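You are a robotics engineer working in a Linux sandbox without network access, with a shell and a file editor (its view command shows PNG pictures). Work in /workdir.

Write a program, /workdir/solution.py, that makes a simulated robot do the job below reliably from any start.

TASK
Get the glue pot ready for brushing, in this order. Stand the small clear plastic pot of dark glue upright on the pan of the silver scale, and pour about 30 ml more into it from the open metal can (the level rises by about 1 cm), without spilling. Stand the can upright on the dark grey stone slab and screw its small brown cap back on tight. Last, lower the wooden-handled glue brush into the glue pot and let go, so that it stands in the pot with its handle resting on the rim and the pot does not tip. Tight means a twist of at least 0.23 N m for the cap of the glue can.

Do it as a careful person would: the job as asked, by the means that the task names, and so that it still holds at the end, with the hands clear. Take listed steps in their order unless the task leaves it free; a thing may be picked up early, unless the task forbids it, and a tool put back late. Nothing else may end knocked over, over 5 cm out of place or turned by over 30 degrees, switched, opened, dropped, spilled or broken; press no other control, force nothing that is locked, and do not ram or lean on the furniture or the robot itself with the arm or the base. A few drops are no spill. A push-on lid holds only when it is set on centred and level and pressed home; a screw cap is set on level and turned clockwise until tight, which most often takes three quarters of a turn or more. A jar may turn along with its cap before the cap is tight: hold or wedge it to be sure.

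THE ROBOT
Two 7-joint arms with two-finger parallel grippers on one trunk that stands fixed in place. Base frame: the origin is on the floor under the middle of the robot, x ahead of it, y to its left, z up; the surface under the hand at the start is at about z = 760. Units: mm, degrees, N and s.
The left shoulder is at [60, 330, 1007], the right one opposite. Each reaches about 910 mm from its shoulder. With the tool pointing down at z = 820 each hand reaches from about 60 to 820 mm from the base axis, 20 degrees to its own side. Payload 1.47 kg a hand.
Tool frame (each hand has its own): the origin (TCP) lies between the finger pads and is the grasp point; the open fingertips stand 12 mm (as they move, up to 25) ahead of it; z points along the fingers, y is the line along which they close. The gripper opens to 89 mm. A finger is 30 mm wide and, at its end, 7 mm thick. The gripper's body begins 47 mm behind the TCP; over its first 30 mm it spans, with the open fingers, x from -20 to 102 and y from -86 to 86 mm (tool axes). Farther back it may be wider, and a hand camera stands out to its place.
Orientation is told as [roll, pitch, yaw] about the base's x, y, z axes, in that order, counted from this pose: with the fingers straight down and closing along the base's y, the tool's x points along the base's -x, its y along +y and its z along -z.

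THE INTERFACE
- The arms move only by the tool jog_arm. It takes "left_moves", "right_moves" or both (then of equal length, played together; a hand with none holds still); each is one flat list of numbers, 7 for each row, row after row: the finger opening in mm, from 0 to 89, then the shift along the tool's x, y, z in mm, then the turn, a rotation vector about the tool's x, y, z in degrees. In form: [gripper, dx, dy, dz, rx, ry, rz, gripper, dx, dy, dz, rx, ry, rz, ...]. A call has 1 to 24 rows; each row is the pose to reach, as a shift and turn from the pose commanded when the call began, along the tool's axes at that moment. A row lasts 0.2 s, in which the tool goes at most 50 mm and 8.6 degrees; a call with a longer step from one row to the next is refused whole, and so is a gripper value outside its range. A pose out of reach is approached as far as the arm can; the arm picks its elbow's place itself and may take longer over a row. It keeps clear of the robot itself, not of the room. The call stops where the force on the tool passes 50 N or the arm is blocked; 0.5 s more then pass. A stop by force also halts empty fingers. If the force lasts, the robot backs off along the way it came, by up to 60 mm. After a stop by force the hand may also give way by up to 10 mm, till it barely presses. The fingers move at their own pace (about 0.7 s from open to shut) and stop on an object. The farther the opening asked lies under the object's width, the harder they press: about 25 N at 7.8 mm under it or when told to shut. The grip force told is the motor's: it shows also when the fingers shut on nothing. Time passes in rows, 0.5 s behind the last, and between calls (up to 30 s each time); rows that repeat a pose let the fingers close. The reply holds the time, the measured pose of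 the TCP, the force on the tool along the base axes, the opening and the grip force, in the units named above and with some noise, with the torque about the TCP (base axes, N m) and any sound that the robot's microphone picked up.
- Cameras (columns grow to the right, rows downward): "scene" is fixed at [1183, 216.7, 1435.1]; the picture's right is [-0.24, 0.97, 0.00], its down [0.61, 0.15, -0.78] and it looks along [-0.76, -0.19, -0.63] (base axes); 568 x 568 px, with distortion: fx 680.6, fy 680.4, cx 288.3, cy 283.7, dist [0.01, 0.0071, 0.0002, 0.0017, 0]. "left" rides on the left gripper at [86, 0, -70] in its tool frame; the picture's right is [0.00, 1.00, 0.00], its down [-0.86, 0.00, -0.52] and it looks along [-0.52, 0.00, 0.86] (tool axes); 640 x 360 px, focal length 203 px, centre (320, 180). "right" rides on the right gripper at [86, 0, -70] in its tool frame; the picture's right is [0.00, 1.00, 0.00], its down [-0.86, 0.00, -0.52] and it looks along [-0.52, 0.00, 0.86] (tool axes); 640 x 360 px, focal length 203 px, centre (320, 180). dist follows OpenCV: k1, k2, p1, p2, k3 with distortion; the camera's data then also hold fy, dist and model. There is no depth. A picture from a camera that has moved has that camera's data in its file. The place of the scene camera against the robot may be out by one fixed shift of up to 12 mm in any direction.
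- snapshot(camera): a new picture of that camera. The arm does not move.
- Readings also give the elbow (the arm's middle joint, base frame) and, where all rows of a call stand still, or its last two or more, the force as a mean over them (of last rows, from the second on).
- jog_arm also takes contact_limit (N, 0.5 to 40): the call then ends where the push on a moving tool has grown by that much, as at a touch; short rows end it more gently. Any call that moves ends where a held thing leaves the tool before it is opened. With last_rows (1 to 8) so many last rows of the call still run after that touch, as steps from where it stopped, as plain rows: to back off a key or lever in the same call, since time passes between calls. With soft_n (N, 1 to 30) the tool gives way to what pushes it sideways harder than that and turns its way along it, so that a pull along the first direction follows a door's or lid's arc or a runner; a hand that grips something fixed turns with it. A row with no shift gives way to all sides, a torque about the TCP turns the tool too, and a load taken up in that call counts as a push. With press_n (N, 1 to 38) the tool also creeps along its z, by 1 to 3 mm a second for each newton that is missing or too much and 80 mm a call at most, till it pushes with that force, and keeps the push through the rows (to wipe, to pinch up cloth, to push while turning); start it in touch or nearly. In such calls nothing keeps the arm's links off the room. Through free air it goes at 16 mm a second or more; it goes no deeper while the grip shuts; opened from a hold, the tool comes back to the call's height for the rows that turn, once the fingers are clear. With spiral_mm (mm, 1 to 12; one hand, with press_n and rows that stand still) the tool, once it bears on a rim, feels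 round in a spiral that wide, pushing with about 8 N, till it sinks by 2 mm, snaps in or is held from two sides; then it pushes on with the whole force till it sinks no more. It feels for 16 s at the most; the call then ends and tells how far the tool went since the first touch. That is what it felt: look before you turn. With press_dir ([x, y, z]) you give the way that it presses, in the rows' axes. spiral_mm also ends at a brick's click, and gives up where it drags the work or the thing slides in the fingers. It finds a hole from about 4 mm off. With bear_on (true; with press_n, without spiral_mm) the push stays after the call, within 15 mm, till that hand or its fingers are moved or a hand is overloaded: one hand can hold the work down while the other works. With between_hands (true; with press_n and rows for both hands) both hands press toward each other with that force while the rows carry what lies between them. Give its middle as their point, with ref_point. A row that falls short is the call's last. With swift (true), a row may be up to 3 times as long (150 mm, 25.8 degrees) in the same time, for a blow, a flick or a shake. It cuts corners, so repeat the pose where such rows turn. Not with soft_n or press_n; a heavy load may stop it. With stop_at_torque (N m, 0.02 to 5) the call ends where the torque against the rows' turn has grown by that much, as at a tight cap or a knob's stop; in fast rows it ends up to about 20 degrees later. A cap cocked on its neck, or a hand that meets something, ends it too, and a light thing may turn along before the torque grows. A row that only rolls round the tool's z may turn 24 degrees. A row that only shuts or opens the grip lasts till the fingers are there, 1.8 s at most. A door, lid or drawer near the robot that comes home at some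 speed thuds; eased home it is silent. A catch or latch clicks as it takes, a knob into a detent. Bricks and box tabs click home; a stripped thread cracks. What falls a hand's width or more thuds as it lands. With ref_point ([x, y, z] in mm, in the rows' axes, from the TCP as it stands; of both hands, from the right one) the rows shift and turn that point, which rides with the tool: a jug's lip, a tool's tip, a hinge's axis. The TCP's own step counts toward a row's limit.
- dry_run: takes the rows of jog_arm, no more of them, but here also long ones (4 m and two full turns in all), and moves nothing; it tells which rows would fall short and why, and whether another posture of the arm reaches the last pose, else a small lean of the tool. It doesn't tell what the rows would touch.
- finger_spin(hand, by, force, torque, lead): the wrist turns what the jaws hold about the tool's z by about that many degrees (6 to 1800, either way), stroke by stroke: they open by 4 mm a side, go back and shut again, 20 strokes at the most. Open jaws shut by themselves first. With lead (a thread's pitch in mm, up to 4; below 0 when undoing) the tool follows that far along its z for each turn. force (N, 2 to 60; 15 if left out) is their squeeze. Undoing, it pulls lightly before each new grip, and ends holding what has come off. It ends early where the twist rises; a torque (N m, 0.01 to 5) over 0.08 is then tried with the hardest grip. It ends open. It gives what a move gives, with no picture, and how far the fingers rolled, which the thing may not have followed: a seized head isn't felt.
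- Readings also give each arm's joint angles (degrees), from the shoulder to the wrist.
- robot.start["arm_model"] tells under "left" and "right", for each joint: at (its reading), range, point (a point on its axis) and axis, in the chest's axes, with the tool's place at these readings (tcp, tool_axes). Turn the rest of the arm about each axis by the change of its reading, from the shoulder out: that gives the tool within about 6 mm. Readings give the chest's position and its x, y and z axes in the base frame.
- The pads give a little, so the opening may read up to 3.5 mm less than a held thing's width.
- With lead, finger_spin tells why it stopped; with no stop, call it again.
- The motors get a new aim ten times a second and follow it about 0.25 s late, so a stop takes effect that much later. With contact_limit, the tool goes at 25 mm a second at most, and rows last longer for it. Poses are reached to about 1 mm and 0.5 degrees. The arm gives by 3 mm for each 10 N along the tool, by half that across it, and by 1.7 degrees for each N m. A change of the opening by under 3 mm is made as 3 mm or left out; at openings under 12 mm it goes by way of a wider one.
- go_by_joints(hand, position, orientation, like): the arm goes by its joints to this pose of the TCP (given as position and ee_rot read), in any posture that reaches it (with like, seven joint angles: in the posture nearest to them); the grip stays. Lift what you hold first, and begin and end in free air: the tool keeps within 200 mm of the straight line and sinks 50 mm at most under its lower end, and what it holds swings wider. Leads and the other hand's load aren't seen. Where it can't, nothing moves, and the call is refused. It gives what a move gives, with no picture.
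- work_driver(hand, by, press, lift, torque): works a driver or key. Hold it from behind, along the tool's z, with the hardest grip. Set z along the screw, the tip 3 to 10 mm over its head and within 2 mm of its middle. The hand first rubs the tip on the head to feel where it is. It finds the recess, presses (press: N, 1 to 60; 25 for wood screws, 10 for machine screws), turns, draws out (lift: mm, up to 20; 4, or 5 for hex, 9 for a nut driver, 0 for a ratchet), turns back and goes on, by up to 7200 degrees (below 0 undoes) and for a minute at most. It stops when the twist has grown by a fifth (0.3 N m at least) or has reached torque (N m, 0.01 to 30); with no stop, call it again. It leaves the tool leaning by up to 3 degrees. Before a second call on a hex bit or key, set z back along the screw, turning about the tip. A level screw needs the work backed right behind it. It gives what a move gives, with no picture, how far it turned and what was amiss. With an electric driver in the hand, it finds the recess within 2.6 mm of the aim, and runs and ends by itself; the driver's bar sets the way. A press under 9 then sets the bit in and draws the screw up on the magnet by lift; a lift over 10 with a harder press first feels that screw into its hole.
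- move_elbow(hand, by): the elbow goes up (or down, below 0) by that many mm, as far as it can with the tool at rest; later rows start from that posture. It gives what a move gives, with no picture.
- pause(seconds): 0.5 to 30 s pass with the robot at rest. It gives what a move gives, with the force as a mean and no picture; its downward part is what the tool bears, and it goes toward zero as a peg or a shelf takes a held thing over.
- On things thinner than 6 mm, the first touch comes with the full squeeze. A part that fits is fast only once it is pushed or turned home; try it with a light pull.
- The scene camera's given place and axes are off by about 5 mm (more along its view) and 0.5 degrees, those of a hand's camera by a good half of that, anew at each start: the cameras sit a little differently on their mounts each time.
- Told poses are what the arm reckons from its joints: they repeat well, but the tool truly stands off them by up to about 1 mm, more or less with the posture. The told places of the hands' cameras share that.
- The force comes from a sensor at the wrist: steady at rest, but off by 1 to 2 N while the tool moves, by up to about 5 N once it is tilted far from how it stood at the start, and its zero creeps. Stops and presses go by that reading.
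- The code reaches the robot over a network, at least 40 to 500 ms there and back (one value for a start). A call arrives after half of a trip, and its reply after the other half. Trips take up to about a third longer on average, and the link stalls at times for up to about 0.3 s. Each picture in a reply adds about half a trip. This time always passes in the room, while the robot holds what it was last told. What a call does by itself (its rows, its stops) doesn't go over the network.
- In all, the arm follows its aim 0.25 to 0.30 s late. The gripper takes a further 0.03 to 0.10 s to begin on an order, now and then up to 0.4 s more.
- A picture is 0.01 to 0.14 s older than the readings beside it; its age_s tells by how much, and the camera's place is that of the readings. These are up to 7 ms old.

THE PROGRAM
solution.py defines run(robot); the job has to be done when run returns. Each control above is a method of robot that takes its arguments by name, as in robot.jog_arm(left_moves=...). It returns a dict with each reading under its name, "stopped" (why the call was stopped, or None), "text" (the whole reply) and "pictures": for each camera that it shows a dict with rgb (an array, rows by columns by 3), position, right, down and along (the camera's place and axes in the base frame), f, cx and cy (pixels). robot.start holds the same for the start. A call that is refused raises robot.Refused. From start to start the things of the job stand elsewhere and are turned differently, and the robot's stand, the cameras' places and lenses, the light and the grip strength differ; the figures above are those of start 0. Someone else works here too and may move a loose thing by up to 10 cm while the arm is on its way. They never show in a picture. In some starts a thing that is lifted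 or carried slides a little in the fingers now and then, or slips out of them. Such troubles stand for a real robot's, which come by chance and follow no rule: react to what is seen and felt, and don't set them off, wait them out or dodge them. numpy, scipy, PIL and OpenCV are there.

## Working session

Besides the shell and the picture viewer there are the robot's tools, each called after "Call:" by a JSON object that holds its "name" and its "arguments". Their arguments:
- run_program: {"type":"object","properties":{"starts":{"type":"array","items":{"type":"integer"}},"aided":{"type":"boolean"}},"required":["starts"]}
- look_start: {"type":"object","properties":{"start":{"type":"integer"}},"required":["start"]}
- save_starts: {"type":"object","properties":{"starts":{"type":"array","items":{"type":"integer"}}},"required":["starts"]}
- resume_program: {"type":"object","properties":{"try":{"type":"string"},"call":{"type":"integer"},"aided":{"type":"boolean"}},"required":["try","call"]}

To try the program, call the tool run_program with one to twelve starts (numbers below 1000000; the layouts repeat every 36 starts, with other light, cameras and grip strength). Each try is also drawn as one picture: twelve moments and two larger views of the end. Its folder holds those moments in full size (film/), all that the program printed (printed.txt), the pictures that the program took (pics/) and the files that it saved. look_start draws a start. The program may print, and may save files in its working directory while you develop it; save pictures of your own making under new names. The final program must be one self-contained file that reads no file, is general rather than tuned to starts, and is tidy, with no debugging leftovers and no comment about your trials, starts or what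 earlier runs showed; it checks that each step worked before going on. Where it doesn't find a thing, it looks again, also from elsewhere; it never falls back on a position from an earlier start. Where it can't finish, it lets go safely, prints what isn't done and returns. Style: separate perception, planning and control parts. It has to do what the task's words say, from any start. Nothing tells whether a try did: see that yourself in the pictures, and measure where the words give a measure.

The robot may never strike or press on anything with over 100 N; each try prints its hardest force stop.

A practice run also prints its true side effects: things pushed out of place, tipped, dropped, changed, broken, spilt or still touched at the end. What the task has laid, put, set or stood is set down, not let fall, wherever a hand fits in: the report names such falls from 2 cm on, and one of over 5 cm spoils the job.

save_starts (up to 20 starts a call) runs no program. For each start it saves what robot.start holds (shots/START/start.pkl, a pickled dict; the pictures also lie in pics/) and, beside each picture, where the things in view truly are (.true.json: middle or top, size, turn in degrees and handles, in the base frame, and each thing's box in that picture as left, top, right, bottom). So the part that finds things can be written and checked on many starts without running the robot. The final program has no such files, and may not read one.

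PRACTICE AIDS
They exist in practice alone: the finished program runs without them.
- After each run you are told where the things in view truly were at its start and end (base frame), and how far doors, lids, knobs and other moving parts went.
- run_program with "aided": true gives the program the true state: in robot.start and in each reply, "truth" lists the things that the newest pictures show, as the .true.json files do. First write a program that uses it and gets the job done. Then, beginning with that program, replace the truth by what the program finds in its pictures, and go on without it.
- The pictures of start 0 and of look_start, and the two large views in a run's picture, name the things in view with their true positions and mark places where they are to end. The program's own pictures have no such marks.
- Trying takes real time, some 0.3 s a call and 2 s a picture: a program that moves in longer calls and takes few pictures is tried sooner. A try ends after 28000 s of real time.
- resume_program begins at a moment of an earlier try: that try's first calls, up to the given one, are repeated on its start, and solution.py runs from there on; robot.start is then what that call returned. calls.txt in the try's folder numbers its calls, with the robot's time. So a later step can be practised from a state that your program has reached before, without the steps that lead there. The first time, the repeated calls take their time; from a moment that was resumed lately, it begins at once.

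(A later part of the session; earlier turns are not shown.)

```bash
cd /workdir; sed -n 345,470p runs/015_start0/printed.txt | grep -v "wNone\|w120" | cut -c1-200
```

```text
   route enter room 49 q[-84 -48  36 118  33  98 130]
  260 t459 go_ l [ 379.5  421.1 1139.8] q[-84 -48  36 118  33  98 130] F[ 0.4 -0.3  0.2] Tz 0.01,0.0 gap 88.8/0.0   
   route leave room 45 q[ 51  14 -40  89   9  80  10]
  261 t465 go_ r [ 573.6 -179.5 1050.4] q[ 48  14 -37  89   8  80  10] F[ 0.6 -0.3  0.4] Tz 0.0,0.0 gap 88.8/0.0   
  262 t466 jog r [ 573.7 -179.4 1050.5] q[ 48  14 -37  89   8  80  10] F[ 0.7 -0.2  0.3] Tz 0.0,-0.01 gap 39.6/0.1   
  263 t468 jog r [ 574.5 -179.6  916.2] q[ 47  18 -34 106  12  59   8] F[ 0.7 -0.2  0.7] Tz 0.0,0.0 gap 39.6/0.0   
   v264 n1 L760 w48 brush at [ 540.3 -180.   765.5] err [-4.7 -0.   0.5] true tilt 90 yaw 90.0 az 2 score 0.46
  265 t470 jog r [ 569.1 -179.6  841.7] q[ 47  24 -33 112  17  50   2] F[ 0.7 -0.6  0.1] Tz 0.01,0.0 gap 39.6/0.0   
   v266 n1 L760 w48 brush at [ 539.1 -180.4  765.5] err [-5.9 -0.4  0.5] true tilt 90 yaw 90.0 az 1 score 0.45
  267 t472 jog r [ 567.8 -179.8  811.2] q[ 46  27 -32 113  20  45   2] F[ 0.4 -0.1  0.5] Tz 0.01,0.0 gap 39.6/0.0   
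  268 t474 jog r [ 567.7 -180.1  785.9] q[ 44  30 -30 114  22  42   0] F[ 0.3 -0.1  0.5] Tz 0.0,-0.01 gap 39.6/0.0 {'contact_limit': 5}  
  269 t475 jog r [ 567.6 -180.1  786. ] q[ 44  30 -30 114  22  42   0] F[ 0.3 -0.2  0.5] Tz 0.0,-0.01 gap 11.8/25.2   
  270 t477 jog r [ 568.2 -179.4  811.6] q[ 45  27 -31 113  19  45   2] F[ 0.4 -0.4  0.1] Tz 0.01,0.0 gap 11.8/24.3   
  271 t480 jog r [ 573.4 -179.5 1049.5] q[ 50  14 -38  90   9  80  10] F[0.2 0.1 0.1] Tz 0.0,0.0 gap 11.8/24.9   
  272 t484 jog r [ 560.   219.  1096.8] q[ 67  23 -22  98  -2   1  12] F[0.7 0.7 1.3] Tz 0.0,-0.01 gap 11.8/25.1   
   v273 HELD brush at [ 567.3  225.5 1076.7] err [2.3 1.5 8.7] true tilt 150 yaw 131.0 moved [-21.3  -0.    0. ] pivot [-0.  13.7  0. ] score 0.06
Setback: the brush doesn't show in the fingers.
  274 t489 jog r [ 573.5 -179.  1049.5] q[ 50  14 -38  89   9  80  10] F[0.4 0.1 0.3] Tz 0.0,0.0 gap 11.8/25.0   
  275 t493 jog r [ 568.1 -180.9  810.9] q[ 46  27 -32 113  20  45   2] F[ 0.8 -0.2  0.4] Tz 0.01,-0.01 gap 11.8/25.0   
  276 t495 jog r [ 568.2 -180.   786.6] q[ 45  30 -30 113  22  43   0] F[ 1.  -0.3  1.1] Tz 0.01,-0.01 gap 11.8/25.3 {'contact_limit': 4} stopped in row 9 (right hand): the force on the tool changed b
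  277 t496 jog r [ 567.9 -179.9  786.6] q[ 45  30 -30 113  22  43   0] F[ 0.4 -0.4  0.5] Tz 0.01,-0.01 gap 40.0/0.1   
  278 t498 jog r [ 566.8 -180.   856.3] q[ 47  22 -33 112  15  51   4] F[ 0.5 -0.1  0.1] Tz 0.01,0.0 gap 40.0/0.1   
  279 t500 jog r [ 567.  -179.4 1049.4] q[ 47  12 -34  91   7  80  10] F[ 1.  -0.2  0.8] Tz 0.0,-0.01 gap 40.0/0.0   
  280 t502 jog r [ 567.2 -179.5 1049.6] q[ 47  12 -34  91   7  80  10] F[ 0.6 -0.3  0.4] Tz 0.0,-0.01 gap 88.8/0.0   
   route enter room 49 q[-92 -56  52  97  51 109 150]
  283 t504 go_ l [ 480.6  249.6 1159.9] q[-90 -54  53  98  49 107 151] F[ 0.1 -0.2 -0.2] Tz -0.02,-0.01 gap 88.8/0.1   
   route enter room 47 q[  92   53 -139  114   38  107  107]
  284 t508 go_ r [ 389.5 -369.7 1140.7] q[  89   54 -139  113   40  108  106] F[ 0.6 -0.2  0. ] Tz 0.0,0.0 gap 88.8/0.0   
   v286 n4 L790 w40 capped can at [708.   21.1 873. ] err [-2.   2.1  0. ] true tilt 0 yaw -103.0 az 0 score 0.84
STEP stand_brush real 1121
   route enter room 49 q[-82 -47  36 118  32  97 131]
  287 t516 go_ l [ 379.7  420.2 1139.8] q[-79 -46  35 118  31  96 133] F[ 0.4 -0.5  0.3] Tz 0.0,0.0 gap 88.8/0.1   
   route leave room 47 q[ 54  14 -44  90  10  80   7]
  288 t520 go_ r [ 571.5 -177.6 1050.3] q[ 56  15 -46  90  11  80   6] F[ 0.4 -0.4  0.5] Tz 0.0,-0.01 gap 88.8/0.1   
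  289 t521 jog r [ 571.7 -177.9 1050.3] q[ 56  15 -46  90  11  80   7] F[ 0.6 -0.4  0.3] Tz -0.01,-0.01 gap 39.6/0.1   
  290 t523 jog r [ 571.8 -178.7  915.8] q[ 54  19 -42 107  15  60   4] F[ 0.5 -0.7  0.2] Tz 0.0,0.0 gap 39.6/0.1   
   v291 n1 L760 w48 brush at [ 539.  -180.5  765.5] err [-5.  -0.5  0.5] true tilt 90 yaw 91.0 az 2 score 0.43
  292 t525 jog r [ 568.6 -180.5  841.6] q[ 53  26 -40 112  22  50  -1] F[ 0.5 -0.1  0.6] Tz 0.0,0.0 gap 39.6/0.1   
   v293 n1 L760 w48 brush at [ 538.7 -179.6  765.5] err [-5.3  0.4  0.5] true tilt 90 yaw 91.0 az 3 score 0.49
  294 t527 jog r [ 567.4 -179.   810.9] q[ 51  29 -38 113  24  47  -3] F[0.4 0.2 0.3] Tz 0.0,-0.01 gap 39.6/0.2   
  295 t528 jog r [ 567.5 -178.9  786.4] q[ 50  32 -36 113  26  44  -5] F[ 0.7 -0.3  0.3] Tz 0.0,-0.01 gap 39.6/0.0 {'contact_limit': 5}  
  296 t530 jog r [ 567.3 -179.   786.1] q[ 50  32 -36 113  26  44  -5] F[ 0.4 -0.3  0.5] Tz 0.0,-0.01 gap 11.8/24.7   
  297 t532 jog r [ 566.8 -179.2  811. ] q[ 51  29 -37 113  24  46  -3] F[ 0.3 -0.1  0.1] Tz 0.0,-0.01 gap 11.8/24.5   
  298 t534 jog r [ 569.9 -179.2  954.8] q[ 56  17 -44 103  13  65   5] F[ 0.7 -0.1  0. ] Tz 0.0,-0.01 gap 0.0/20.4  stopped in row 7 (right hand): the held thing left the tool; the commanded pose is n
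Setback: the brush has left the fingers.
  299 t535 jog r [ 570.1 -179.2  955.1] q[ 56  17 -44 103  13  65   5] F[ 0.6 -0.2  0.2] Tz 0.0,-0.01 gap 24.8/0.0   
  300 t536 jog r [ 569.9 -179.1 1025.1] q[ 55  14 -44  94  10  76   7] F[ 0.5 -0.2  0.3] Tz 0.0,-0.01 gap 24.8/0.0   
  301 t537 jog r [ 569.7 -179.3 1049.9] q[ 54  14 -44  90  10  80   7] F[ 0.5 -0.3  0.3] Tz 0.0,0.0 gap 24.8/0.1   
  302 t539 jog r [ 569.6 -179.1 1050.3] q[ 54  14 -44  90  10  80   7] F[ 0.5 -0.2  0.3] Tz 0.01,0.0 gap 88.8/0.1   
   route enter room 49 q[-92 -56  52  97  51 109 150]
  305 t543 go_ l [ 479.6  250.7 1159.9] q[-90 -54  53  98  49 107 151] F[ 0.4 -0.5  0.2] Tz 0.0,-0.01 gap 88.8/0.0   
   route enter room 47 q[  69   69 -141  111   51  123   92]
  306 t546 go_ r [ 389.1 -369.8 1140.4] q[  70   69 -141  111   50  123   93] F[ 0.6 -0.3  0.7] Tz 0.0,0.0 gap 88.8/0.0   
   v308 n4 L790 w40 capped can at [707.9  20.8 873. ] err [-2.1  1.8  0. ] true tilt 0 yaw -103.0 az 0 score 0.84
STEP stand_brush real 1178
   route enter room 49 q[-82 -48  36 118  32  97 131]
  309 t555 go_ l [ 379.5  421.2 1139.3] q[-84 -48  36 118  34  98 130] F[ 0.  -0.3 -0.2] Tz -0.01,0.0 gap 88.8/0.0   
   route leave room 47 q[ 60  19 -53  87  15  81   3]
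  310 t559 go_ r [ 579.4 -175.8 1050.2] q[ 58  18 -50  87  14  81   3] F[ 0.6 -0.3  0. ] Tz -0.01,-0.01 gap 88.8/0.0   
  311 t560 jog r [ 579.4 -176.  1049.9] q[ 58  18 -50  87  14  81   3] F[ 0.6 -0.5  0.2] Tz -0.01,0.0 gap 40.3/0.1   
  312 t562 jog r [ 579.3 -176.2  916.6] q[ 57  22 -46 104  18  61   1] F[ 0.6 -0.2  0.9] Tz -0.02,0.01 gap 40.3/0.0   
   v313 n1 L760 w48 brush at [ 547.  -178.5  765.5] err [-5.  -0.5  0.5] true tilt 90 yaw 93.0 az 4 score 0.44
  314 t564 jog r [ 576.7 -177.4  841.1] q[ 55  28 -43 110  24  51  -4] F[ 0.6 -0.3  0.2] Tz -0.01,0.0 gap 40.3/0.2   
   v315 n1 L760 w48 brush at [ 546.7 -178.3  765.5] err [-5.3 -0.3  0.5] true tilt 90 yaw 93.0 az 5 score 0.50
  316 t566 jog r [ 575.9 -176.8  811. ] q[ 53  31 -40 111  27  48  -6] F[ 0.7 -0.3  0.1] Tz -0.01,-0.01 gap 40.3/0.1   
  317 t568 jog r [ 576.  -177.   786.1] q[ 52  34 -38 111  29  45  -8] F[ 0.6 -0.1  0.1] Tz -0.01,0.0 gap 40.3/0.1 {'contact_limit': 5}  
  318 t569 jog r [ 575.6 -176.6  786.2] q[ 52  34 -38 111  29  45  -7] F[ 0.5 -0.2  0.5] Tz -0.01,0.0 gap 11.8/24.7   
  319 t571 jog r [ 576.1 -176.2  811.2] q[ 53  31 -40 111  26  47  -6] F[ 0.4 -0.3  0.2] Tz -0.01,-0.01 gap 11.8/24.9   
  320 t574 jog r [ 578.6 -175.7 1050.1] q[ 58  18 -49  88  13  81   4] F[ 0.3 -0.5  0. ] Tz -0.01,-0.01 gap 11.8/25.0   
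  321 t578 jog r [ 555.2  223.1 1097.5] q[ 84  27 -41  97  -7   4  27] F[1.2 0.3 1.4] Tz -0.01,0.04 gap 11.8/24.9   
   v322 HELD brush at [ 553.   221.4 1069.1] err [-7.  -6.6  2.1] true tilt 150 yaw 125.0 moved [-9.8 -0.   0. ] pivot [-0. 23.  0.] score 0.12
Setback: the brush doesn't show in the fingers.
  323 t584 jog r [ 578.8 -175.6 1049.6] q[ 58  17 -49  88  13  81   4] F[0.  0.2 0.1] Tz -0.01,-0.01 gap 11.8/25.2   
  324 t587 jog r [ 576.1 -176.5  811.1] q[ 54  31 -41 111  27  48  -7] F[ 0.5 -0.3  0.3] Tz 0.0,0.0 gap 11.8/25.0   
  325 t589 jog r [ 577.  -176.4  786.1] q[ 52  34 -38 111  29  45  -8] F[0.8 0.  1. ] Tz 0.0,0.0 gap 11.8/24.8 {'contact_limit': 4} stopped in row 9 (right hand): the force on the tool changed by as m
  326 t591 jog r [ 575.9 -176.6  786.1] q[ 52  34 -38 111  29  45  -8] F[ 0.4 -0.2  0.4] Tz 0.0,-0.01 gap 40.0/0.0   
  327 t592 jog r [ 575.9 -176.4  856.4] q[ 55  26 -43 109  22  53  -3] F[ 0.3 -0.3  0. ] Tz 0.0,-0.01 gap 40.0/0.0   
  328 t595 jog r [ 576.3 -176.4 1050.1] q[ 57  16 -47  88  12  80   4] F[ 0.4 -0.4  0.5] Tz 0.0,-0.02 gap 40.0/0.0   
  329 t596 jog r [ 576.2 -176.4 1049.8] q[ 57  16 -47  88  12  80   4] F[ 0.5 -0.1  0.4] Tz 0.01,-0.01 gap 88.8/0.1   
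   route enter room 49 q[-92 -55  52  97  50 108 150]
  332 t599 go_ l [ 480.5  250.2 1160. ] q[-90 -53  53  98  48 106 151] F[ 0.2 -0.6  0.5] Tz -0.01,-0.01 gap 88.8/0.0   
   route enter room 47 q[  69   69 -141  111   51  124   92]
  333 t602 go_ r [ 389.6 -370.1 1140.7] q[  70   68 -141  111   50  123   92] F[ 0.4 -0.3  0.4] Tz -0.01,0.0 gap 88.8/0.1   
   v335 n4 L790 w40 capped can at [706.7  20.1 873. ] err [-3.3  1.1  0. ] true tilt 0 yaw -103.0 az 0 score 0.81
STEP stand_brush real 1262
   route enter room 49 q[-81 -47  36 118  32  97 132]
  336 t610 go_ l [ 380.2  419.5 1140.5] q[-79 -46  35 118  31  96 133] F[ 0.2 -0.5 -0.1] Tz -0.01,0.0 gap 88.8/0.1   
   route leave room 47 q[ 58  19 -51  87  15  81   1]
  337 t613 go_ r [ 580.5 -174.  1050.5] q[ 57  18 -48  87  14  81   1] F[ 0.5 -0.2  0.1] Tz -0.01,-0.01 gap 88.8/0.0   
  338 t615 jog r [ 580.4 -173.8 1050.4] q[ 57  18 -48  87  14  81   1] F[ 0.2 -0.1  0.1] Tz -0.01,-0.01 gap 40.0/0.1   
  339 t617 jog r [ 580.4 -174.4  915.7] q[ 55  22 -44 104  18  61  -1] F[ 0.5 -0.9  0. ] Tz -0.01,-0.01 gap 40.0/0.1   
   v340 n1 L760 w48 brush at [ 547.8 -179.   765.5] err [-5.2 -1.   0.5] true tilt 90 yaw 95.0 az 6 score 0.43
  341 t619 jog r [ 576.4 -176.5  840.5] q[ 54  28 -42 109  24  52  -5] F[ 0.5 -0.3  0.3] Tz -0.01,0.0 gap 40.0/0.1   
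   v342 n1 L760 w48 brush at [ 547.4 -179.1  765.5] err [-5.6 -1.1  0.5] true tilt 90 yaw 95.0 az 5 score 0.44
  343 t621 jog r [ 576.2 -177.1  811.2] q[ 53  31 -40 110  26  48  -6] F[ 0.7 -0.4  0.3] Tz -0.01,0.0 gap 40.0/0.1   
  344 t622 jog r [ 576.4 -176.7  785.8] q[ 51  34 -38 111  28  45  -8] F[ 0.4 -0.4  0.4] Tz -0.01,0.01 gap 40.0/0.2 {'contact_limit': 5}  
  345 t624 jog r [ 576.4 -176.5  785.8] q[ 51  34 -38 111  28  45  -8] F[ 0.2 -0.4  0.4] Tz -0.01,0.0 gap 11.8/24.4   
  346 t626 jog r [ 575.8 -176.7  810.9] q[ 52  31 -39 111  26  48  -6] F[-0.1 -0.7  0.5] Tz -0.01,-0.01 gap 11.8/25.1   
  347 t628 jog r [ 580.5 -173.7 1049.8] q[ 55  17 -46  87  12  81   2] F[ 0.5 -0.4  0.2] Tz -0.01,-0.01 gap 11.8/25.2   
  348 t633 jog r [ 555.9  222.7 1097.4] q[ 82  26 -40  97 -10   4  30] F[1.3 1.3 1.3] Tz 0.0,-0.05 gap 11.8/25.1   
   v349 HELD brush at [ 556.3  222.9 1071.5] err [-4.7 -6.1  4.5] true tilt 151 yaw 124.0 moved [-13.8  -0.    0. ] pivot [-0. 23.  0.] score 0.27
   route leave room 6 q[ 34  62   9  70 -23 -38  38]
```

```bash
cd /workdir; wc -l src/*; cat src/p0_head.py; cat src/p1_perception.py
```

```text
  108 src/p0_head.py
  371 src/p1_perception.py
  393 src/p2_planning.py
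  519 src/p3_control.py
 1391 total
"""Gets the glue pot ready for brushing.

The pot goes on the scale and is topped up from the can, by the scale's display. The can goes on
the slab and is capped. The brush is stood in the pot. Units: mm, degrees, N, g and s.
"""
import itertools
import warnings
from collections import namedtuple
from dataclasses import dataclass

import cv2
import numpy as np
from scipy.ndimage import map_coordinates
from scipy.spatial.transform import Rotation

# ======================================================================================
# Sizes and geometry
# ======================================================================================

TABLE = 760.0
POT_RADIUS, POT_HEIGHT = 34.0, 62.0
CAN_RADIUS, CAN_HEIGHT, NECK_RADIUS = 43.0, 166.0, 16.0
CAP_RADIUS, CAP_HEIGHT, CAP_SEAT = 18.5, 15.0, 154.0  # its seat is over the can's foot
BRUSH_LENGTH, BRUSH_RADIUS = 170.0, 5.5
BRUSH_TIP = np.array([-36.0, 0.0, BRUSH_RADIUS])  # from under the ferrule, x toward the handle
SLAB_HALF, SLAB_TOP = (100.0, 100.0), TABLE + 30
SCALE_HALF, PAN_HALF, PAN_TOP = (110.0, 85.0), (70.0, 70.0), TABLE + 18
PAN_MIDDLE, DISPLAY_MIDDLE, TARE_BUTTON = (18, 0, 18), (-86, 0, 18.5), (-86, -55, 0)

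UP = np.array([0.0, 0.0, 1.0])
FINGERS_DOWN = np.diag([-1.0, 1.0, -1.0])
CAMERA_IN_TOOL = np.array([86.0, 0.0, -70.0])

Pose = namedtuple("Pose", "place axes")
"""A place (..., 3) and a rotation matrix (..., 3, 3); leading dimensions list alternatives."""


def vector(*parts):
    return np.stack(np.broadcast_arrays(*parts), -1).astype(float)


def heading(azimuth):
    return vector(np.cos(np.radians(azimuth)), np.sin(np.radians(azimuth)), 0)


def azimuth_of(direction):
    return np.degrees(np.arctan2(direction[..., 1], direction[..., 0]))


def turn(axis, degrees):
    rotvec = np.asarray(axis, float) * np.radians(degrees)[..., None]
    return Rotation.from_rotvec(rotvec.reshape(-1, 3)).as_matrix().reshape(rotvec.shape + (3,))


def turn_between(axes, other):
    """The rotation vector, along the first axes, that turns them into the others."""
    return Rotation.from_matrix(inverse(axes) @ other).as_rotvec(degrees=True)


def inverse(axes):
    return np.swapaxes(axes, -1, -2)


def rotate(axes, direction):
    return (axes @ np.asarray(direction, float)[..., None])[..., 0]


def point_of(pose, local):
    return pose.place + rotate(pose.axes, local)


def shifted(pose, by):
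    return Pose(pose.place + by, pose.axes)


def tool_axes(azimuth, tilt, roll=0.0):
    """Fingers tilted from straight down toward an azimuth; at roll 0 the camera is on top."""
    return turn(UP, azimuth) @ turn([0, -1, 0], tilt) @ FINGERS_DOWN @ turn(UP, roll + 180.0)


def carrying(thing, in_tool):
    """The tool pose that brings a held thing, which sits at in_tool, to the pose thing."""
    axes = thing.axes @ inverse(in_tool.axes)
    return Pose(thing.place - rotate(axes, in_tool.place), axes)


def seen_from(tool, thing):
    return Pose(rotate(inverse(tool.axes), thing.place - tool.place),
                inverse(tool.axes) @ thing.axes)


def composed(tool, in_tool):
    return Pose(point_of(tool, in_tool.place), tool.axes @ in_tool.axes)


def spacing(a, b):
    """Level distance between two places."""
    return np.linalg.norm((a - b)[..., :2], axis=-1)


def grid(*ranges):
    return np.stack(np.meshgrid(*ranges, indexing="ij"), -1).reshape(-1, len(ranges))


def ramp(value, zero, one):
    return np.clip((value - zero) / (one - zero), 0, 1)


# ======================================================================================
# Perception
# ======================================================================================

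Part = namedtuple("Part", "cue points normals low high depth")
"""A convex upright prism of one colour cue; depth is how far in from its outline that holds."""
Sighting = namedtuple("Sighting", "pose score")


@dataclass(eq=False)
class Thing:
    """How a thing looks and how it is searched for. Its origin is the middle of its foot."""

    name: str
    parts: list
    step: float
    turns: tuple = (0,)
    least: float = 0.4  # the lowest score that counts as seen
    rod: bool = False


def disc(cue, radius, low, high, middle=(0, 0)):
    normals = heading(np.arange(0, 360, 15.0))[:, :2]
    return Part(cue, radius * normals + middle, normals, low, high, 0.45 * radius)


def block(cue, half, low, high, middle=(0, 0)):
    points, normals = [], []
    for axis, side in itertools.product((0, 1), (-1, 1)):
        count = 8 if half[1 - axis] >= 0.7 * half[axis] else 2
        for along in np.linspace(-0.8, 0.8, count + 2)[1:-1] * (1.0 if count == 2 else 1.25):
            points.append(np.roll([side, along], axis) * half + middle)
            normals.append(np.roll([side, 0], axis))
    return Part(cue, np.array(points), np.array(normals), low, high, min(0.8 * min(half), 16))


POT = Thing("glue pot", [disc("glue", 32, 2, 23)], 6)
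CAN = Thing("can", [disc("black", 15, CAN_HEIGHT, CAN_HEIGHT)], 4)
CAP = Thing("cap", [disc("brown", CAP_RADIUS, 0, CAP_HEIGHT)], 5)
CAPPED_CAN = Thing("capped can", [disc("brown", CAP_RADIUS, CAP_SEAT, CAP_SEAT + CAP_HEIGHT)], 5)
SLAB = Thing("slab", [block("stone", (99, 99), 22, 27)], 12, tuple(range(0, 90, 9)), 0.35)
SCALE = Thing("scale", [block("silver", SCALE_HALF, 15, 18)], 12, tuple(range(0, 180, 9)), 0.35)
BUTTON = Thing("tare button", [disc("dim", 11, 19, 19)], 3)
BRUSH = Thing("brush", [block("grey", (12, 4.5), BRUSH_RADIUS, BRUSH_RADIUS),
                        block("wood", (61, 6), BRUSH_RADIUS, BRUSH_RADIUS, (73, 0))],
              4, tuple(range(0, 360, 4)), 0.25, rod=True)
HANDLE = Thing("brush handle", [block("wood", (42, 6), BRUSH_RADIUS, BRUSH_RADIUS, (92, 0))],
               4, least=0.25, rod=True)


class View:
    """A picture with its camera, and maps of colour cues taken relative to the table top."""

    def __init__(self, picture, tool=None, gap=None, mount=CAMERA_IN_TOOL):
        self.picture, self.tool, self.gap = picture, tool, gap
        self.place = np.array(picture["position"]) if tool is None else point_of(tool, mount)
        self.axes = np.array([picture["right"], picture["down"], picture["along"]], float)
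        self.rgb = picture["rgb"].astype(np.float32) + 2
        self.cues = self._cues()
        if tool is not None:
            hidden = self._own_hand()
            for cue in self.cues.values():
                cue[hidden] = np.nan

    def _cues(self):
        red, green, blue = np.moveaxis(self.rgb, -1, 0)
        tan = (red > 1.08 * green) & (red < 1.7 * green) & (green > 1.2 * blue) & (green > 60)
        table = np.median(self.rgb[tan], 0) if tan.sum() > 500 else np.float32([225, 175, 105])
        red, light, blue = np.moveaxis(np.log(self.rgb / table), -1, 0)
        cool = blue - red
        redness = red - light + 0.33 * cool  # nil for the table, for grey and for any blend of them
        grey, not_scarlet = ramp(cool, 0.15, 0.45), ramp(redness, 0.46, 0.38)
        return {
            "glue": ramp(light, -0.25, -0.85) * ramp(cool, 0.55, 0.35) * not_scarlet,
            "black": ramp(light, -0.9, -1.7) * ramp(redness, 0.25, 0.15),
            "brown": ramp(redness, 0.025, 0.12) * not_scarlet,
            "stone": grey * ramp(light, 0.05, -0.15),
            "silver": grey * ramp(light, -0.65, -0.3),
            "grey": grey,
            "dim": ramp(light, -0.2, -0.8),
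            "wood": ramp(3 * redness - light, 0.0, 0.8) * (1 - grey),
        }

    def _own_hand(self):
        """Mask of the pixels that the camera's own gripper may cover."""
        mask = np.zeros(self.rgb.shape[:2], np.uint8)
        mask[332:] = 1
        half, share = self.gap / 2, self.gap / 89
        tip = 25 - 12 * share ** 3
        finger = grid([-16, 16], [half, half + 9], [tip - 44, tip])
        link = np.vstack([grid([-19, 19], [half + 2, half + 21], [tip - 42]),
                          grid([-19, 19], [0.6 * half, 54 + 34 * share], [-58])])
        for corners, side in itertools.product((finger, link), (-1, 1)):
            outline = self.project(point_of(self.tool, corners * [1, side, 1]))
            cv2.fillConvexPoly(mask, cv2.convexHull(np.int32(np.round(outline))), 1)
        return cv2.dilate(mask, np.ones((3, 3), np.uint8)) > 0

    def project(self, points):
        picture = self.picture
        x, y, depth = np.moveaxis((points - self.place) @ self.axes.T, -1, 0)
        x, y = (np.where(depth > 5, part / np.maximum(depth, 5), 5.0) for part in (x, y))
        if picture.get("dist") is not None:
            k1, k2, p1, p2, k3 = picture["dist"]
            r2 = np.minimum(x * x + y * y, 1.0)
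            gain = 1 + r2 * (k1 + r2 * (k2 + r2 * k3))
            x, y = (x * gain + 2 * p1 * x * y + p2 * (r2 + 2 * x * x),
                    y * gain + 2 * p2 * x * y + p1 * (r2 + 2 * y * y))
        return vector(picture["f"] * x + picture["cx"] - 0.5,
                      (picture.get("fy") or picture["f"]) * y + picture["cy"] - 0.5)

    def sample(self, image, points):
        """Values of an image of this view at points in space; NaN outside it."""
        column, row = np.moveaxis(self.project(points), -1, 0)
        return map_coordinates(image, [row, column], order=1, cval=np.nan)

    def pixel_size(self, place):
        return np.linalg.norm(place - self.place) / self.picture["f"]


def refine(score_of, start, span, rounds):
    """Climbs a score on shrinking grids; score_of takes rows of parameters and the grid's scale."""
    best = np.array(start, float)
    steps = grid(*[np.linspace(-1, 1, 7) if width else [0.0] for width in span])
    for scale in 0.55 ** np.arange(rounds):
        trials = best + steps * span * scale
        scores = score_of(trials, scale)
        best = trials[scores >= scores.max() - 1e-3].mean(0)
    return best


def camera_offset(views):
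    """How far a hand's camera sits from its told place, in tool axes, by its open fingers."""
    def edge_contrast(view, offsets):
        half, light = view.gap / 2, np.log(view.rgb.mean(-1))
        edges = [((-15, half, -21), (-15, half, 7), (-1, -1, 0)),
                 ((-11, half, 11.5), (10, half, 11.5), (0, -1, 1)),
                 ((15, half + 2.5, 11), (15, half + 6, 11), (1, 0, 1)),
                 ((15, half + 7, -3), (15, half + 7, 7), (1, 1, 0)),
                 ((15, half + 8, -21), (15, half + 8, -9), (1, 1, 0))]
        total = 0.0
        for (start, end, outward), side in itertools.product(edges, (-1, 1)):
            points = np.linspace(start, end, 8) + np.multiply.outer([-1, -0.4, 0.4, 1], outward)[:, None]
            values = view.sample(light, point_of(view.tool, points * [1, side, 1])
                                 - (offsets @ view.tool.axes.T)[:, None, None])
            total += np.clip(values[:, 2:].mean(1) - values[:, :2].mean(1), -1, 2).mean(1)
        return total

    def score_of(offsets, _=None):
        return sum(edge_contrast(view, offsets) for view in views)

    coarse = grid(*[np.arange(-7, 7.1, 1.4)] * 3)
    return refine(score_of, coarse[score_of(coarse).argmax()], [1.5] * 3, 4)


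def contrast(view, part, poses, reach):
    """For each pose: how much stronger the part's cue is inside its outline than outside."""
    eye = rotate(inverse(poses.axes), view.place - poses.place)
    facing = ((eye[:, None, :2] - part.points) * part.normals).sum(-1) > 0
    reach = min(max(reach, 2.2 * view.pixel_size(poses.place.mean(0))), part.depth)
    rings = part.points + reach * np.multiply.outer([-1, -0.4, 0.4, 1], part.normals)
    local = vector(rings[..., 0], rings[..., 1], np.where(facing, part.low, part.high)[:, None])
    points = poses.place[:, None, None] + local @ inverse(poses.axes)[:, None]
    values = view.sample(view.cues[part.cue], points)
    step = values[:, :2].mean(1) - values[:, 2:].mean(1)
    return np.nansum(step, 1) / np.maximum((~np.isnan(step)).sum(1), 0.6 * len(part.points))


def rolled_toward(view, poses):
    """Poses of a round rod, rolled about its length until its top faces the camera."""
    middle, along = point_of(poses, BRUSH_RADIUS * UP), poses.axes[..., 0]
    side = np.cross(view.place - middle, along)
    side /= np.linalg.norm(side, axis=-1, keepdims=True)
    top = np.cross(along, side)
    return Pose(middle - BRUSH_RADIUS * top, np.stack([along, side, top], -1))


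def match(views, thing, poses, reach):
    """How well a thing at each pose agrees with each view, from 0 to 1."""
    shown = [rolled_toward(view, poses) if thing.rod else poses for view in views]
    scores = np.array([[contrast(view, part, as_shown, reach) for part in thing.parts]
                       for view, as_shown in zip(views, shown)])
    return (scores.mean(1) + scores.min(1)) / 2


def standing(parameters, level):
    x, y, yaw = np.moveaxis(np.asarray(parameters, float), -1, 0)
    return Pose(vector(x, y, level), turn(UP, yaw))


def find_standing(views, thing, level, near=None, within=None):
    """The best sighting of a thing that stands on a level, near a place or anywhere in reach."""
    if near is None:
        places = grid(np.arange(290, 960, thing.step), np.arange(-470, 470, thing.step))
    else:
        places = near[:2] + grid(*[np.arange(-within, within + 1, thing.step)] * 2)
    first = thing.parts[0]
    reaches = np.abs((first.points * first.normals).sum(1))
    probes = heading(np.arange(0, 360, 45.0)) * [[[0.6 * reaches.min()]], [[1.5 * reaches.max()]]]
    probes = vector(*places.T, level + first.high)[:, None, None] + probes
    values = np.sort(np.nan_to_num([view.sample(view.cues[first.cue], probes) for view in views]))
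    promise = values[:, :, 0].mean(-1) - (values[:, :, 1].mean(-1) + values[:, :, 1, -2]) / 2
    likely = places[np.argsort(-np.maximum(promise, 0).sum(0))[:120]]
    trials = np.array([(*place, yaw) for place in likely for yaw in thing.turns])

    def score_of(rows, scale):
        return match(views, thing, standing(rows, level), 1.6 * thing.step * scale).mean(0)

    spin = thing.turns[1] if len(thing.turns) > 1 else 0
    best = refine(score_of, trials[score_of(trials, 1).argmax()], [thing.step, thing.step, spin], 6)
    scores = match(views, thing, standing(best[None], level), 1.6 * thing.step)[:, 0]
    return Sighting(standing(best, level), np.sort(scores)[-2:].mean())


def facing_display(views, scale):
    """Of a scale's two possible poses, the one that has the tare button in its place."""
    poses = [scale, Pose(scale.place, scale.axes @ turn(UP, 180))]
    scores = [find_standing(views, BUTTON, TABLE, point_of(pose, TARE_BUTTON), 9).score for pose in poses]
    return poses[int(np.argmax(scores))]


def find_held(view, thing, grasped, freedom):
    """Where a thing sits in the tool; freedom bounds its shift along x, y, z and its turn about y."""
    def in_tool(rows):
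        pivot = turn([0, 1, 0], rows[..., 3])
        return Pose(rotate(pivot, grasped.place + rows[..., :3]), pivot @ grasped.axes)

    def score_of(rows, scale):
        scores = match([view], thing, composed(view.tool, in_tool(rows)), 1.6 * thing.step * scale)[0]
        return scores - 0.002 * np.abs(rows[:, 3])

    trials = grid(*(np.arange(low, high + 1, 4.0) for low, high in freedom))
    span = [4 if high > low else 0 for low, high in freedom]
    best = refine(score_of, trials[score_of(trials, 1).argmax()], span, 6)
    return Sighting(in_tool(best), score_of(best[None], 1)[0])


def find_leaning(views, pot):
    """The best sighting of the brush as it leans in the pot."""
    azimuth, lean, inset = grid(np.arange(0, 360, 3.0), np.arange(31, 48, 2.0), [18, 22, 26, 30]).T
    axes = turn(UP, azimuth) @ turn([0, 1, 0], lean - 90)
    tips = pot.place + 6 * UP - inset[:, None] * heading(azimuth)
    poses = Pose(tips - rotate(axes, BRUSH_TIP), axes)
    scores = np.sort(match(views, HANDLE, poses, 1.6 * HANDLE.step), axis=0)[-2:].mean(0)
    best = scores.argmax()
    return Sighting(Pose(poses.place[best], poses.axes[best]), scores[best])


FONT = """
..+####+... ....+++.... ..++###+... ..++###+... .....+##+.. .########+.
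.+######+.. ..+####.... .+#######+. .+#######.. ....+###+.. .###++#+#+.
.###..+##.. .+#####.... .###..+##+. +##+..+##+. ...++###+.. .##+.......
+##+...##+. .++.+##.... +##+...###. ++++...##+. ...++###+.. .##+.......
+##....##+. ....+##.... .......##+. .......##+. ..+#+++#+.. .##+.++....
+##....##+. ....+##.... ......+##+. ......+#+.. .+#++++#+.. +#######+..
+##....###. ....+##.... .....+##+.. ...+####... .+#+..+#+.. +########+.
+##....###. ....+##.... ....+###... ...++###+.. +++...+#+.. +##+...###.
+##....##+. ....+##.... ...+##+.... ......+##+. +++..+##+.. .......+##.
+##....##+. ....+##.... ..+##+..... .......+##. ##########+ .......+##+
+##+...##+. ....+##.... .+##+...... +#+....+##. +#########+ .++....+##.
.###..+##.. ....+##+... +###+.++++. +##+..+##+. ......##+.. +##+..+##+.
.+######+.. .+########+ +#########. .+#######+. ......##+.. .########..
..+####+... .+########+ +#########. ..+####+... ......##+.. ..+####+...

...+####... ##########. ..+++##++.. ..+#####+.. ...........
..#######.. +#########. .+#######+. .+#######+. ...........
.+##+.+##+. ......+##+. .+##...###. .##+..+###. ...........
.##+...++.. ......+##.. .##+...+##. +##+...+##. ..+++++.+++
+##........ .....+##+.. .##+...+##. +##+...+##. .+#####+##+
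+##+++++... .....##+... ..##+.+##+. +##+...+##+ .###..+###+
+########.. ....+##.... ..+#####+.. +###+.+###+ +##+...+##+
+###..+##+. ....##+.... ..##++###+. .+########+ +##+...+##+
+##+...+##. ...+##+.... .##+...+##. ..+###++##+ +##....+##+
+##....+##. ...###..... .##+...+##+ .......+##. +##....+##+
+##+...+##. ..+###..... .##+...+##+ .+++...+##. +##+...+##+
.###..+##+. ..+##+..... .###...+##. .###++###+. .###+.+###+
.+#######.. ..+##...... .+###++##+. .+######+.. .+########+
..+####++.. ..###...... ..+#####+.. ..++##++... ..+##+..##+
........... ........... ........... ........... .......+##+
........... ........... ........... ........... .##+...+##.
........... ........... ........... ........... .+###+###+.
........... ........... ........... ........... ..+####++..
"""


def glyph_images():
    """The display's signs 0 to 9 and g, at two pixels a millimetre."""
    images = []
    for rows in FONT.strip().split("\n\n"):
        for glyph in zip(*(row.split() for row in rows.splitlines())):
            ink = np.float32([[".+#".index(mark) / 2 for mark in row] for row in glyph])
            ink = np.pad(ink, ((1, 19 - len(ink)), (0, 0)))
            images.append(cv2.GaussianBlur(cv2.resize(ink, None, fx=2, fy=2), (0, 0), 0.7))
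    return images


def read_display(view, scale):
    """The grams that the scale shows, or None where they can't be read."""
    across, down = np.meshgrid(np.arange(-52, 52, 0.5), np.arange(-30, 30, 0.5))
    points = point_of(scale, DISPLAY_MIDDLE + vector(-down, -across, 0))
    image = np.nan_to_num(view.sample(view.rgb[..., 1], points))
    paper = cv2.morphologyEx(cv2.GaussianBlur(image, (0, 0), 1), cv2.MORPH_CLOSE, np.ones((15, 15)))
    ink = np.clip(1 - image / (paper + 1), 0, 1).astype(np.float32)
    fits = np.array([cv2.dilate(cv2.matchTemplate(ink, glyph, cv2.TM_CCOEFF_NORMED), np.ones((3, 3)))
                     for glyph in glyph_images()])
    digit, unit = fits[:10].max(0), fits[10]
    total = unit[:, 78:] + digit[:, 44:-34] + digit[:, 22:-56]
    row, column = np.unravel_index(total.argmax(), total.shape)
    cells = fits[:10, row][:, [column, column + 22, column + 44]]
    inked = [ink[row + 2:row + 30, left + 2:left + 20].mean() for left in (column, column + 44)]
    if inked[0] < 0.25 * inked[1]:
        cells = cells[:, 1:]
    if cells.max(0).min() < 0.7:
        return None
    return int("".join(str(figure) for figure in cells.argmax(0)))


Obstacle = namedtuple("Obstacle", "pose half radius top")
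"""An upright box with rounded corners, from the floor to its top."""


def rests_within(place, pose, half, margin=0.0):
    local = rotate(inverse(pose.axes), place - pose.place)
    return bool(np.all(np.abs(local[:2]) <= np.array(half) - margin))


class Bench(dict):
    """The pose at which each thing was last seen."""

    PLATFORMS = {SCALE: (SCALE_HALF, PAN_TOP), SLAB: (SLAB_HALF, SLAB_TOP)}
    BULK = {  # top of its middle, half sides, radius of its corners
        POT: ((0, 0, POT_HEIGHT), (0, 0), POT_RADIUS),
        CAN: ((0, 0, CAP_SEAT + CAP_HEIGHT), (0, 0), CAN_RADIUS),
        SCALE: ((0, 0, PAN_TOP - TABLE), SCALE_HALF, 0),
        SLAB: ((0, 0, SLAB_TOP - TABLE), SLAB_HALF, 0),
        BRUSH: ((BRUSH_TIP[0] + BRUSH_LENGTH / 2, 0, 2 * BRUSH_RADIUS), (BRUSH_LENGTH / 2 - 8, 0), 4),
    }

    @property
    def pan(self):
        return Pose(point_of(self[SCALE], PAN_MIDDLE), self[SCALE].axes)

    @property
    def pot_on_pan(self):
        return rests_within(self[POT].place, self.pan, PAN_HALF, POT_RADIUS)

    @property
    def can_on_slab(self):
        return rests_within(self[CAN].place, self[SLAB], SLAB_HALF, CAN_RADIUS - 4)

    def level_at(self, place):
        tops = [top for platform, (half, top) in self.PLATFORMS.items()
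                if rests_within(place, self[platform], half)]
        return max(tops, default=TABLE)

    def search(self, views, thing):
        """The best sighting of a thing on the table or, if it is a loose one, on scale or slab."""
        sighting = find_standing(views, thing, TABLE)
        if thing is SCALE:
            return Sighting(facing_display(views, sighting.pose), sighting.score)
        if thing is SLAB:
            return sighting
        sightings = [sighting] + [find_standing(views, thing, top, self[platform].place, 120)
                                  for platform, (_, top) in self.PLATFORMS.items()]
        supported = [each for each in sightings if self.level_at(each.pose.place) == each.pose.place[2]]
        return max(supported, key=lambda each: each.score, default=Sighting(sighting.pose, 0.0))

    def obstacles(self, *without):
        tops = {thing: point_of(pose, self.BULK[thing][0]) for thing, pose in self.items()
                if thing in self.BULK and thing not in without}
        return [Obstacle(Pose(top, self[thing].axes), *self.BULK[thing][1:], top[2])
                for thing, top in tops.items()]
```

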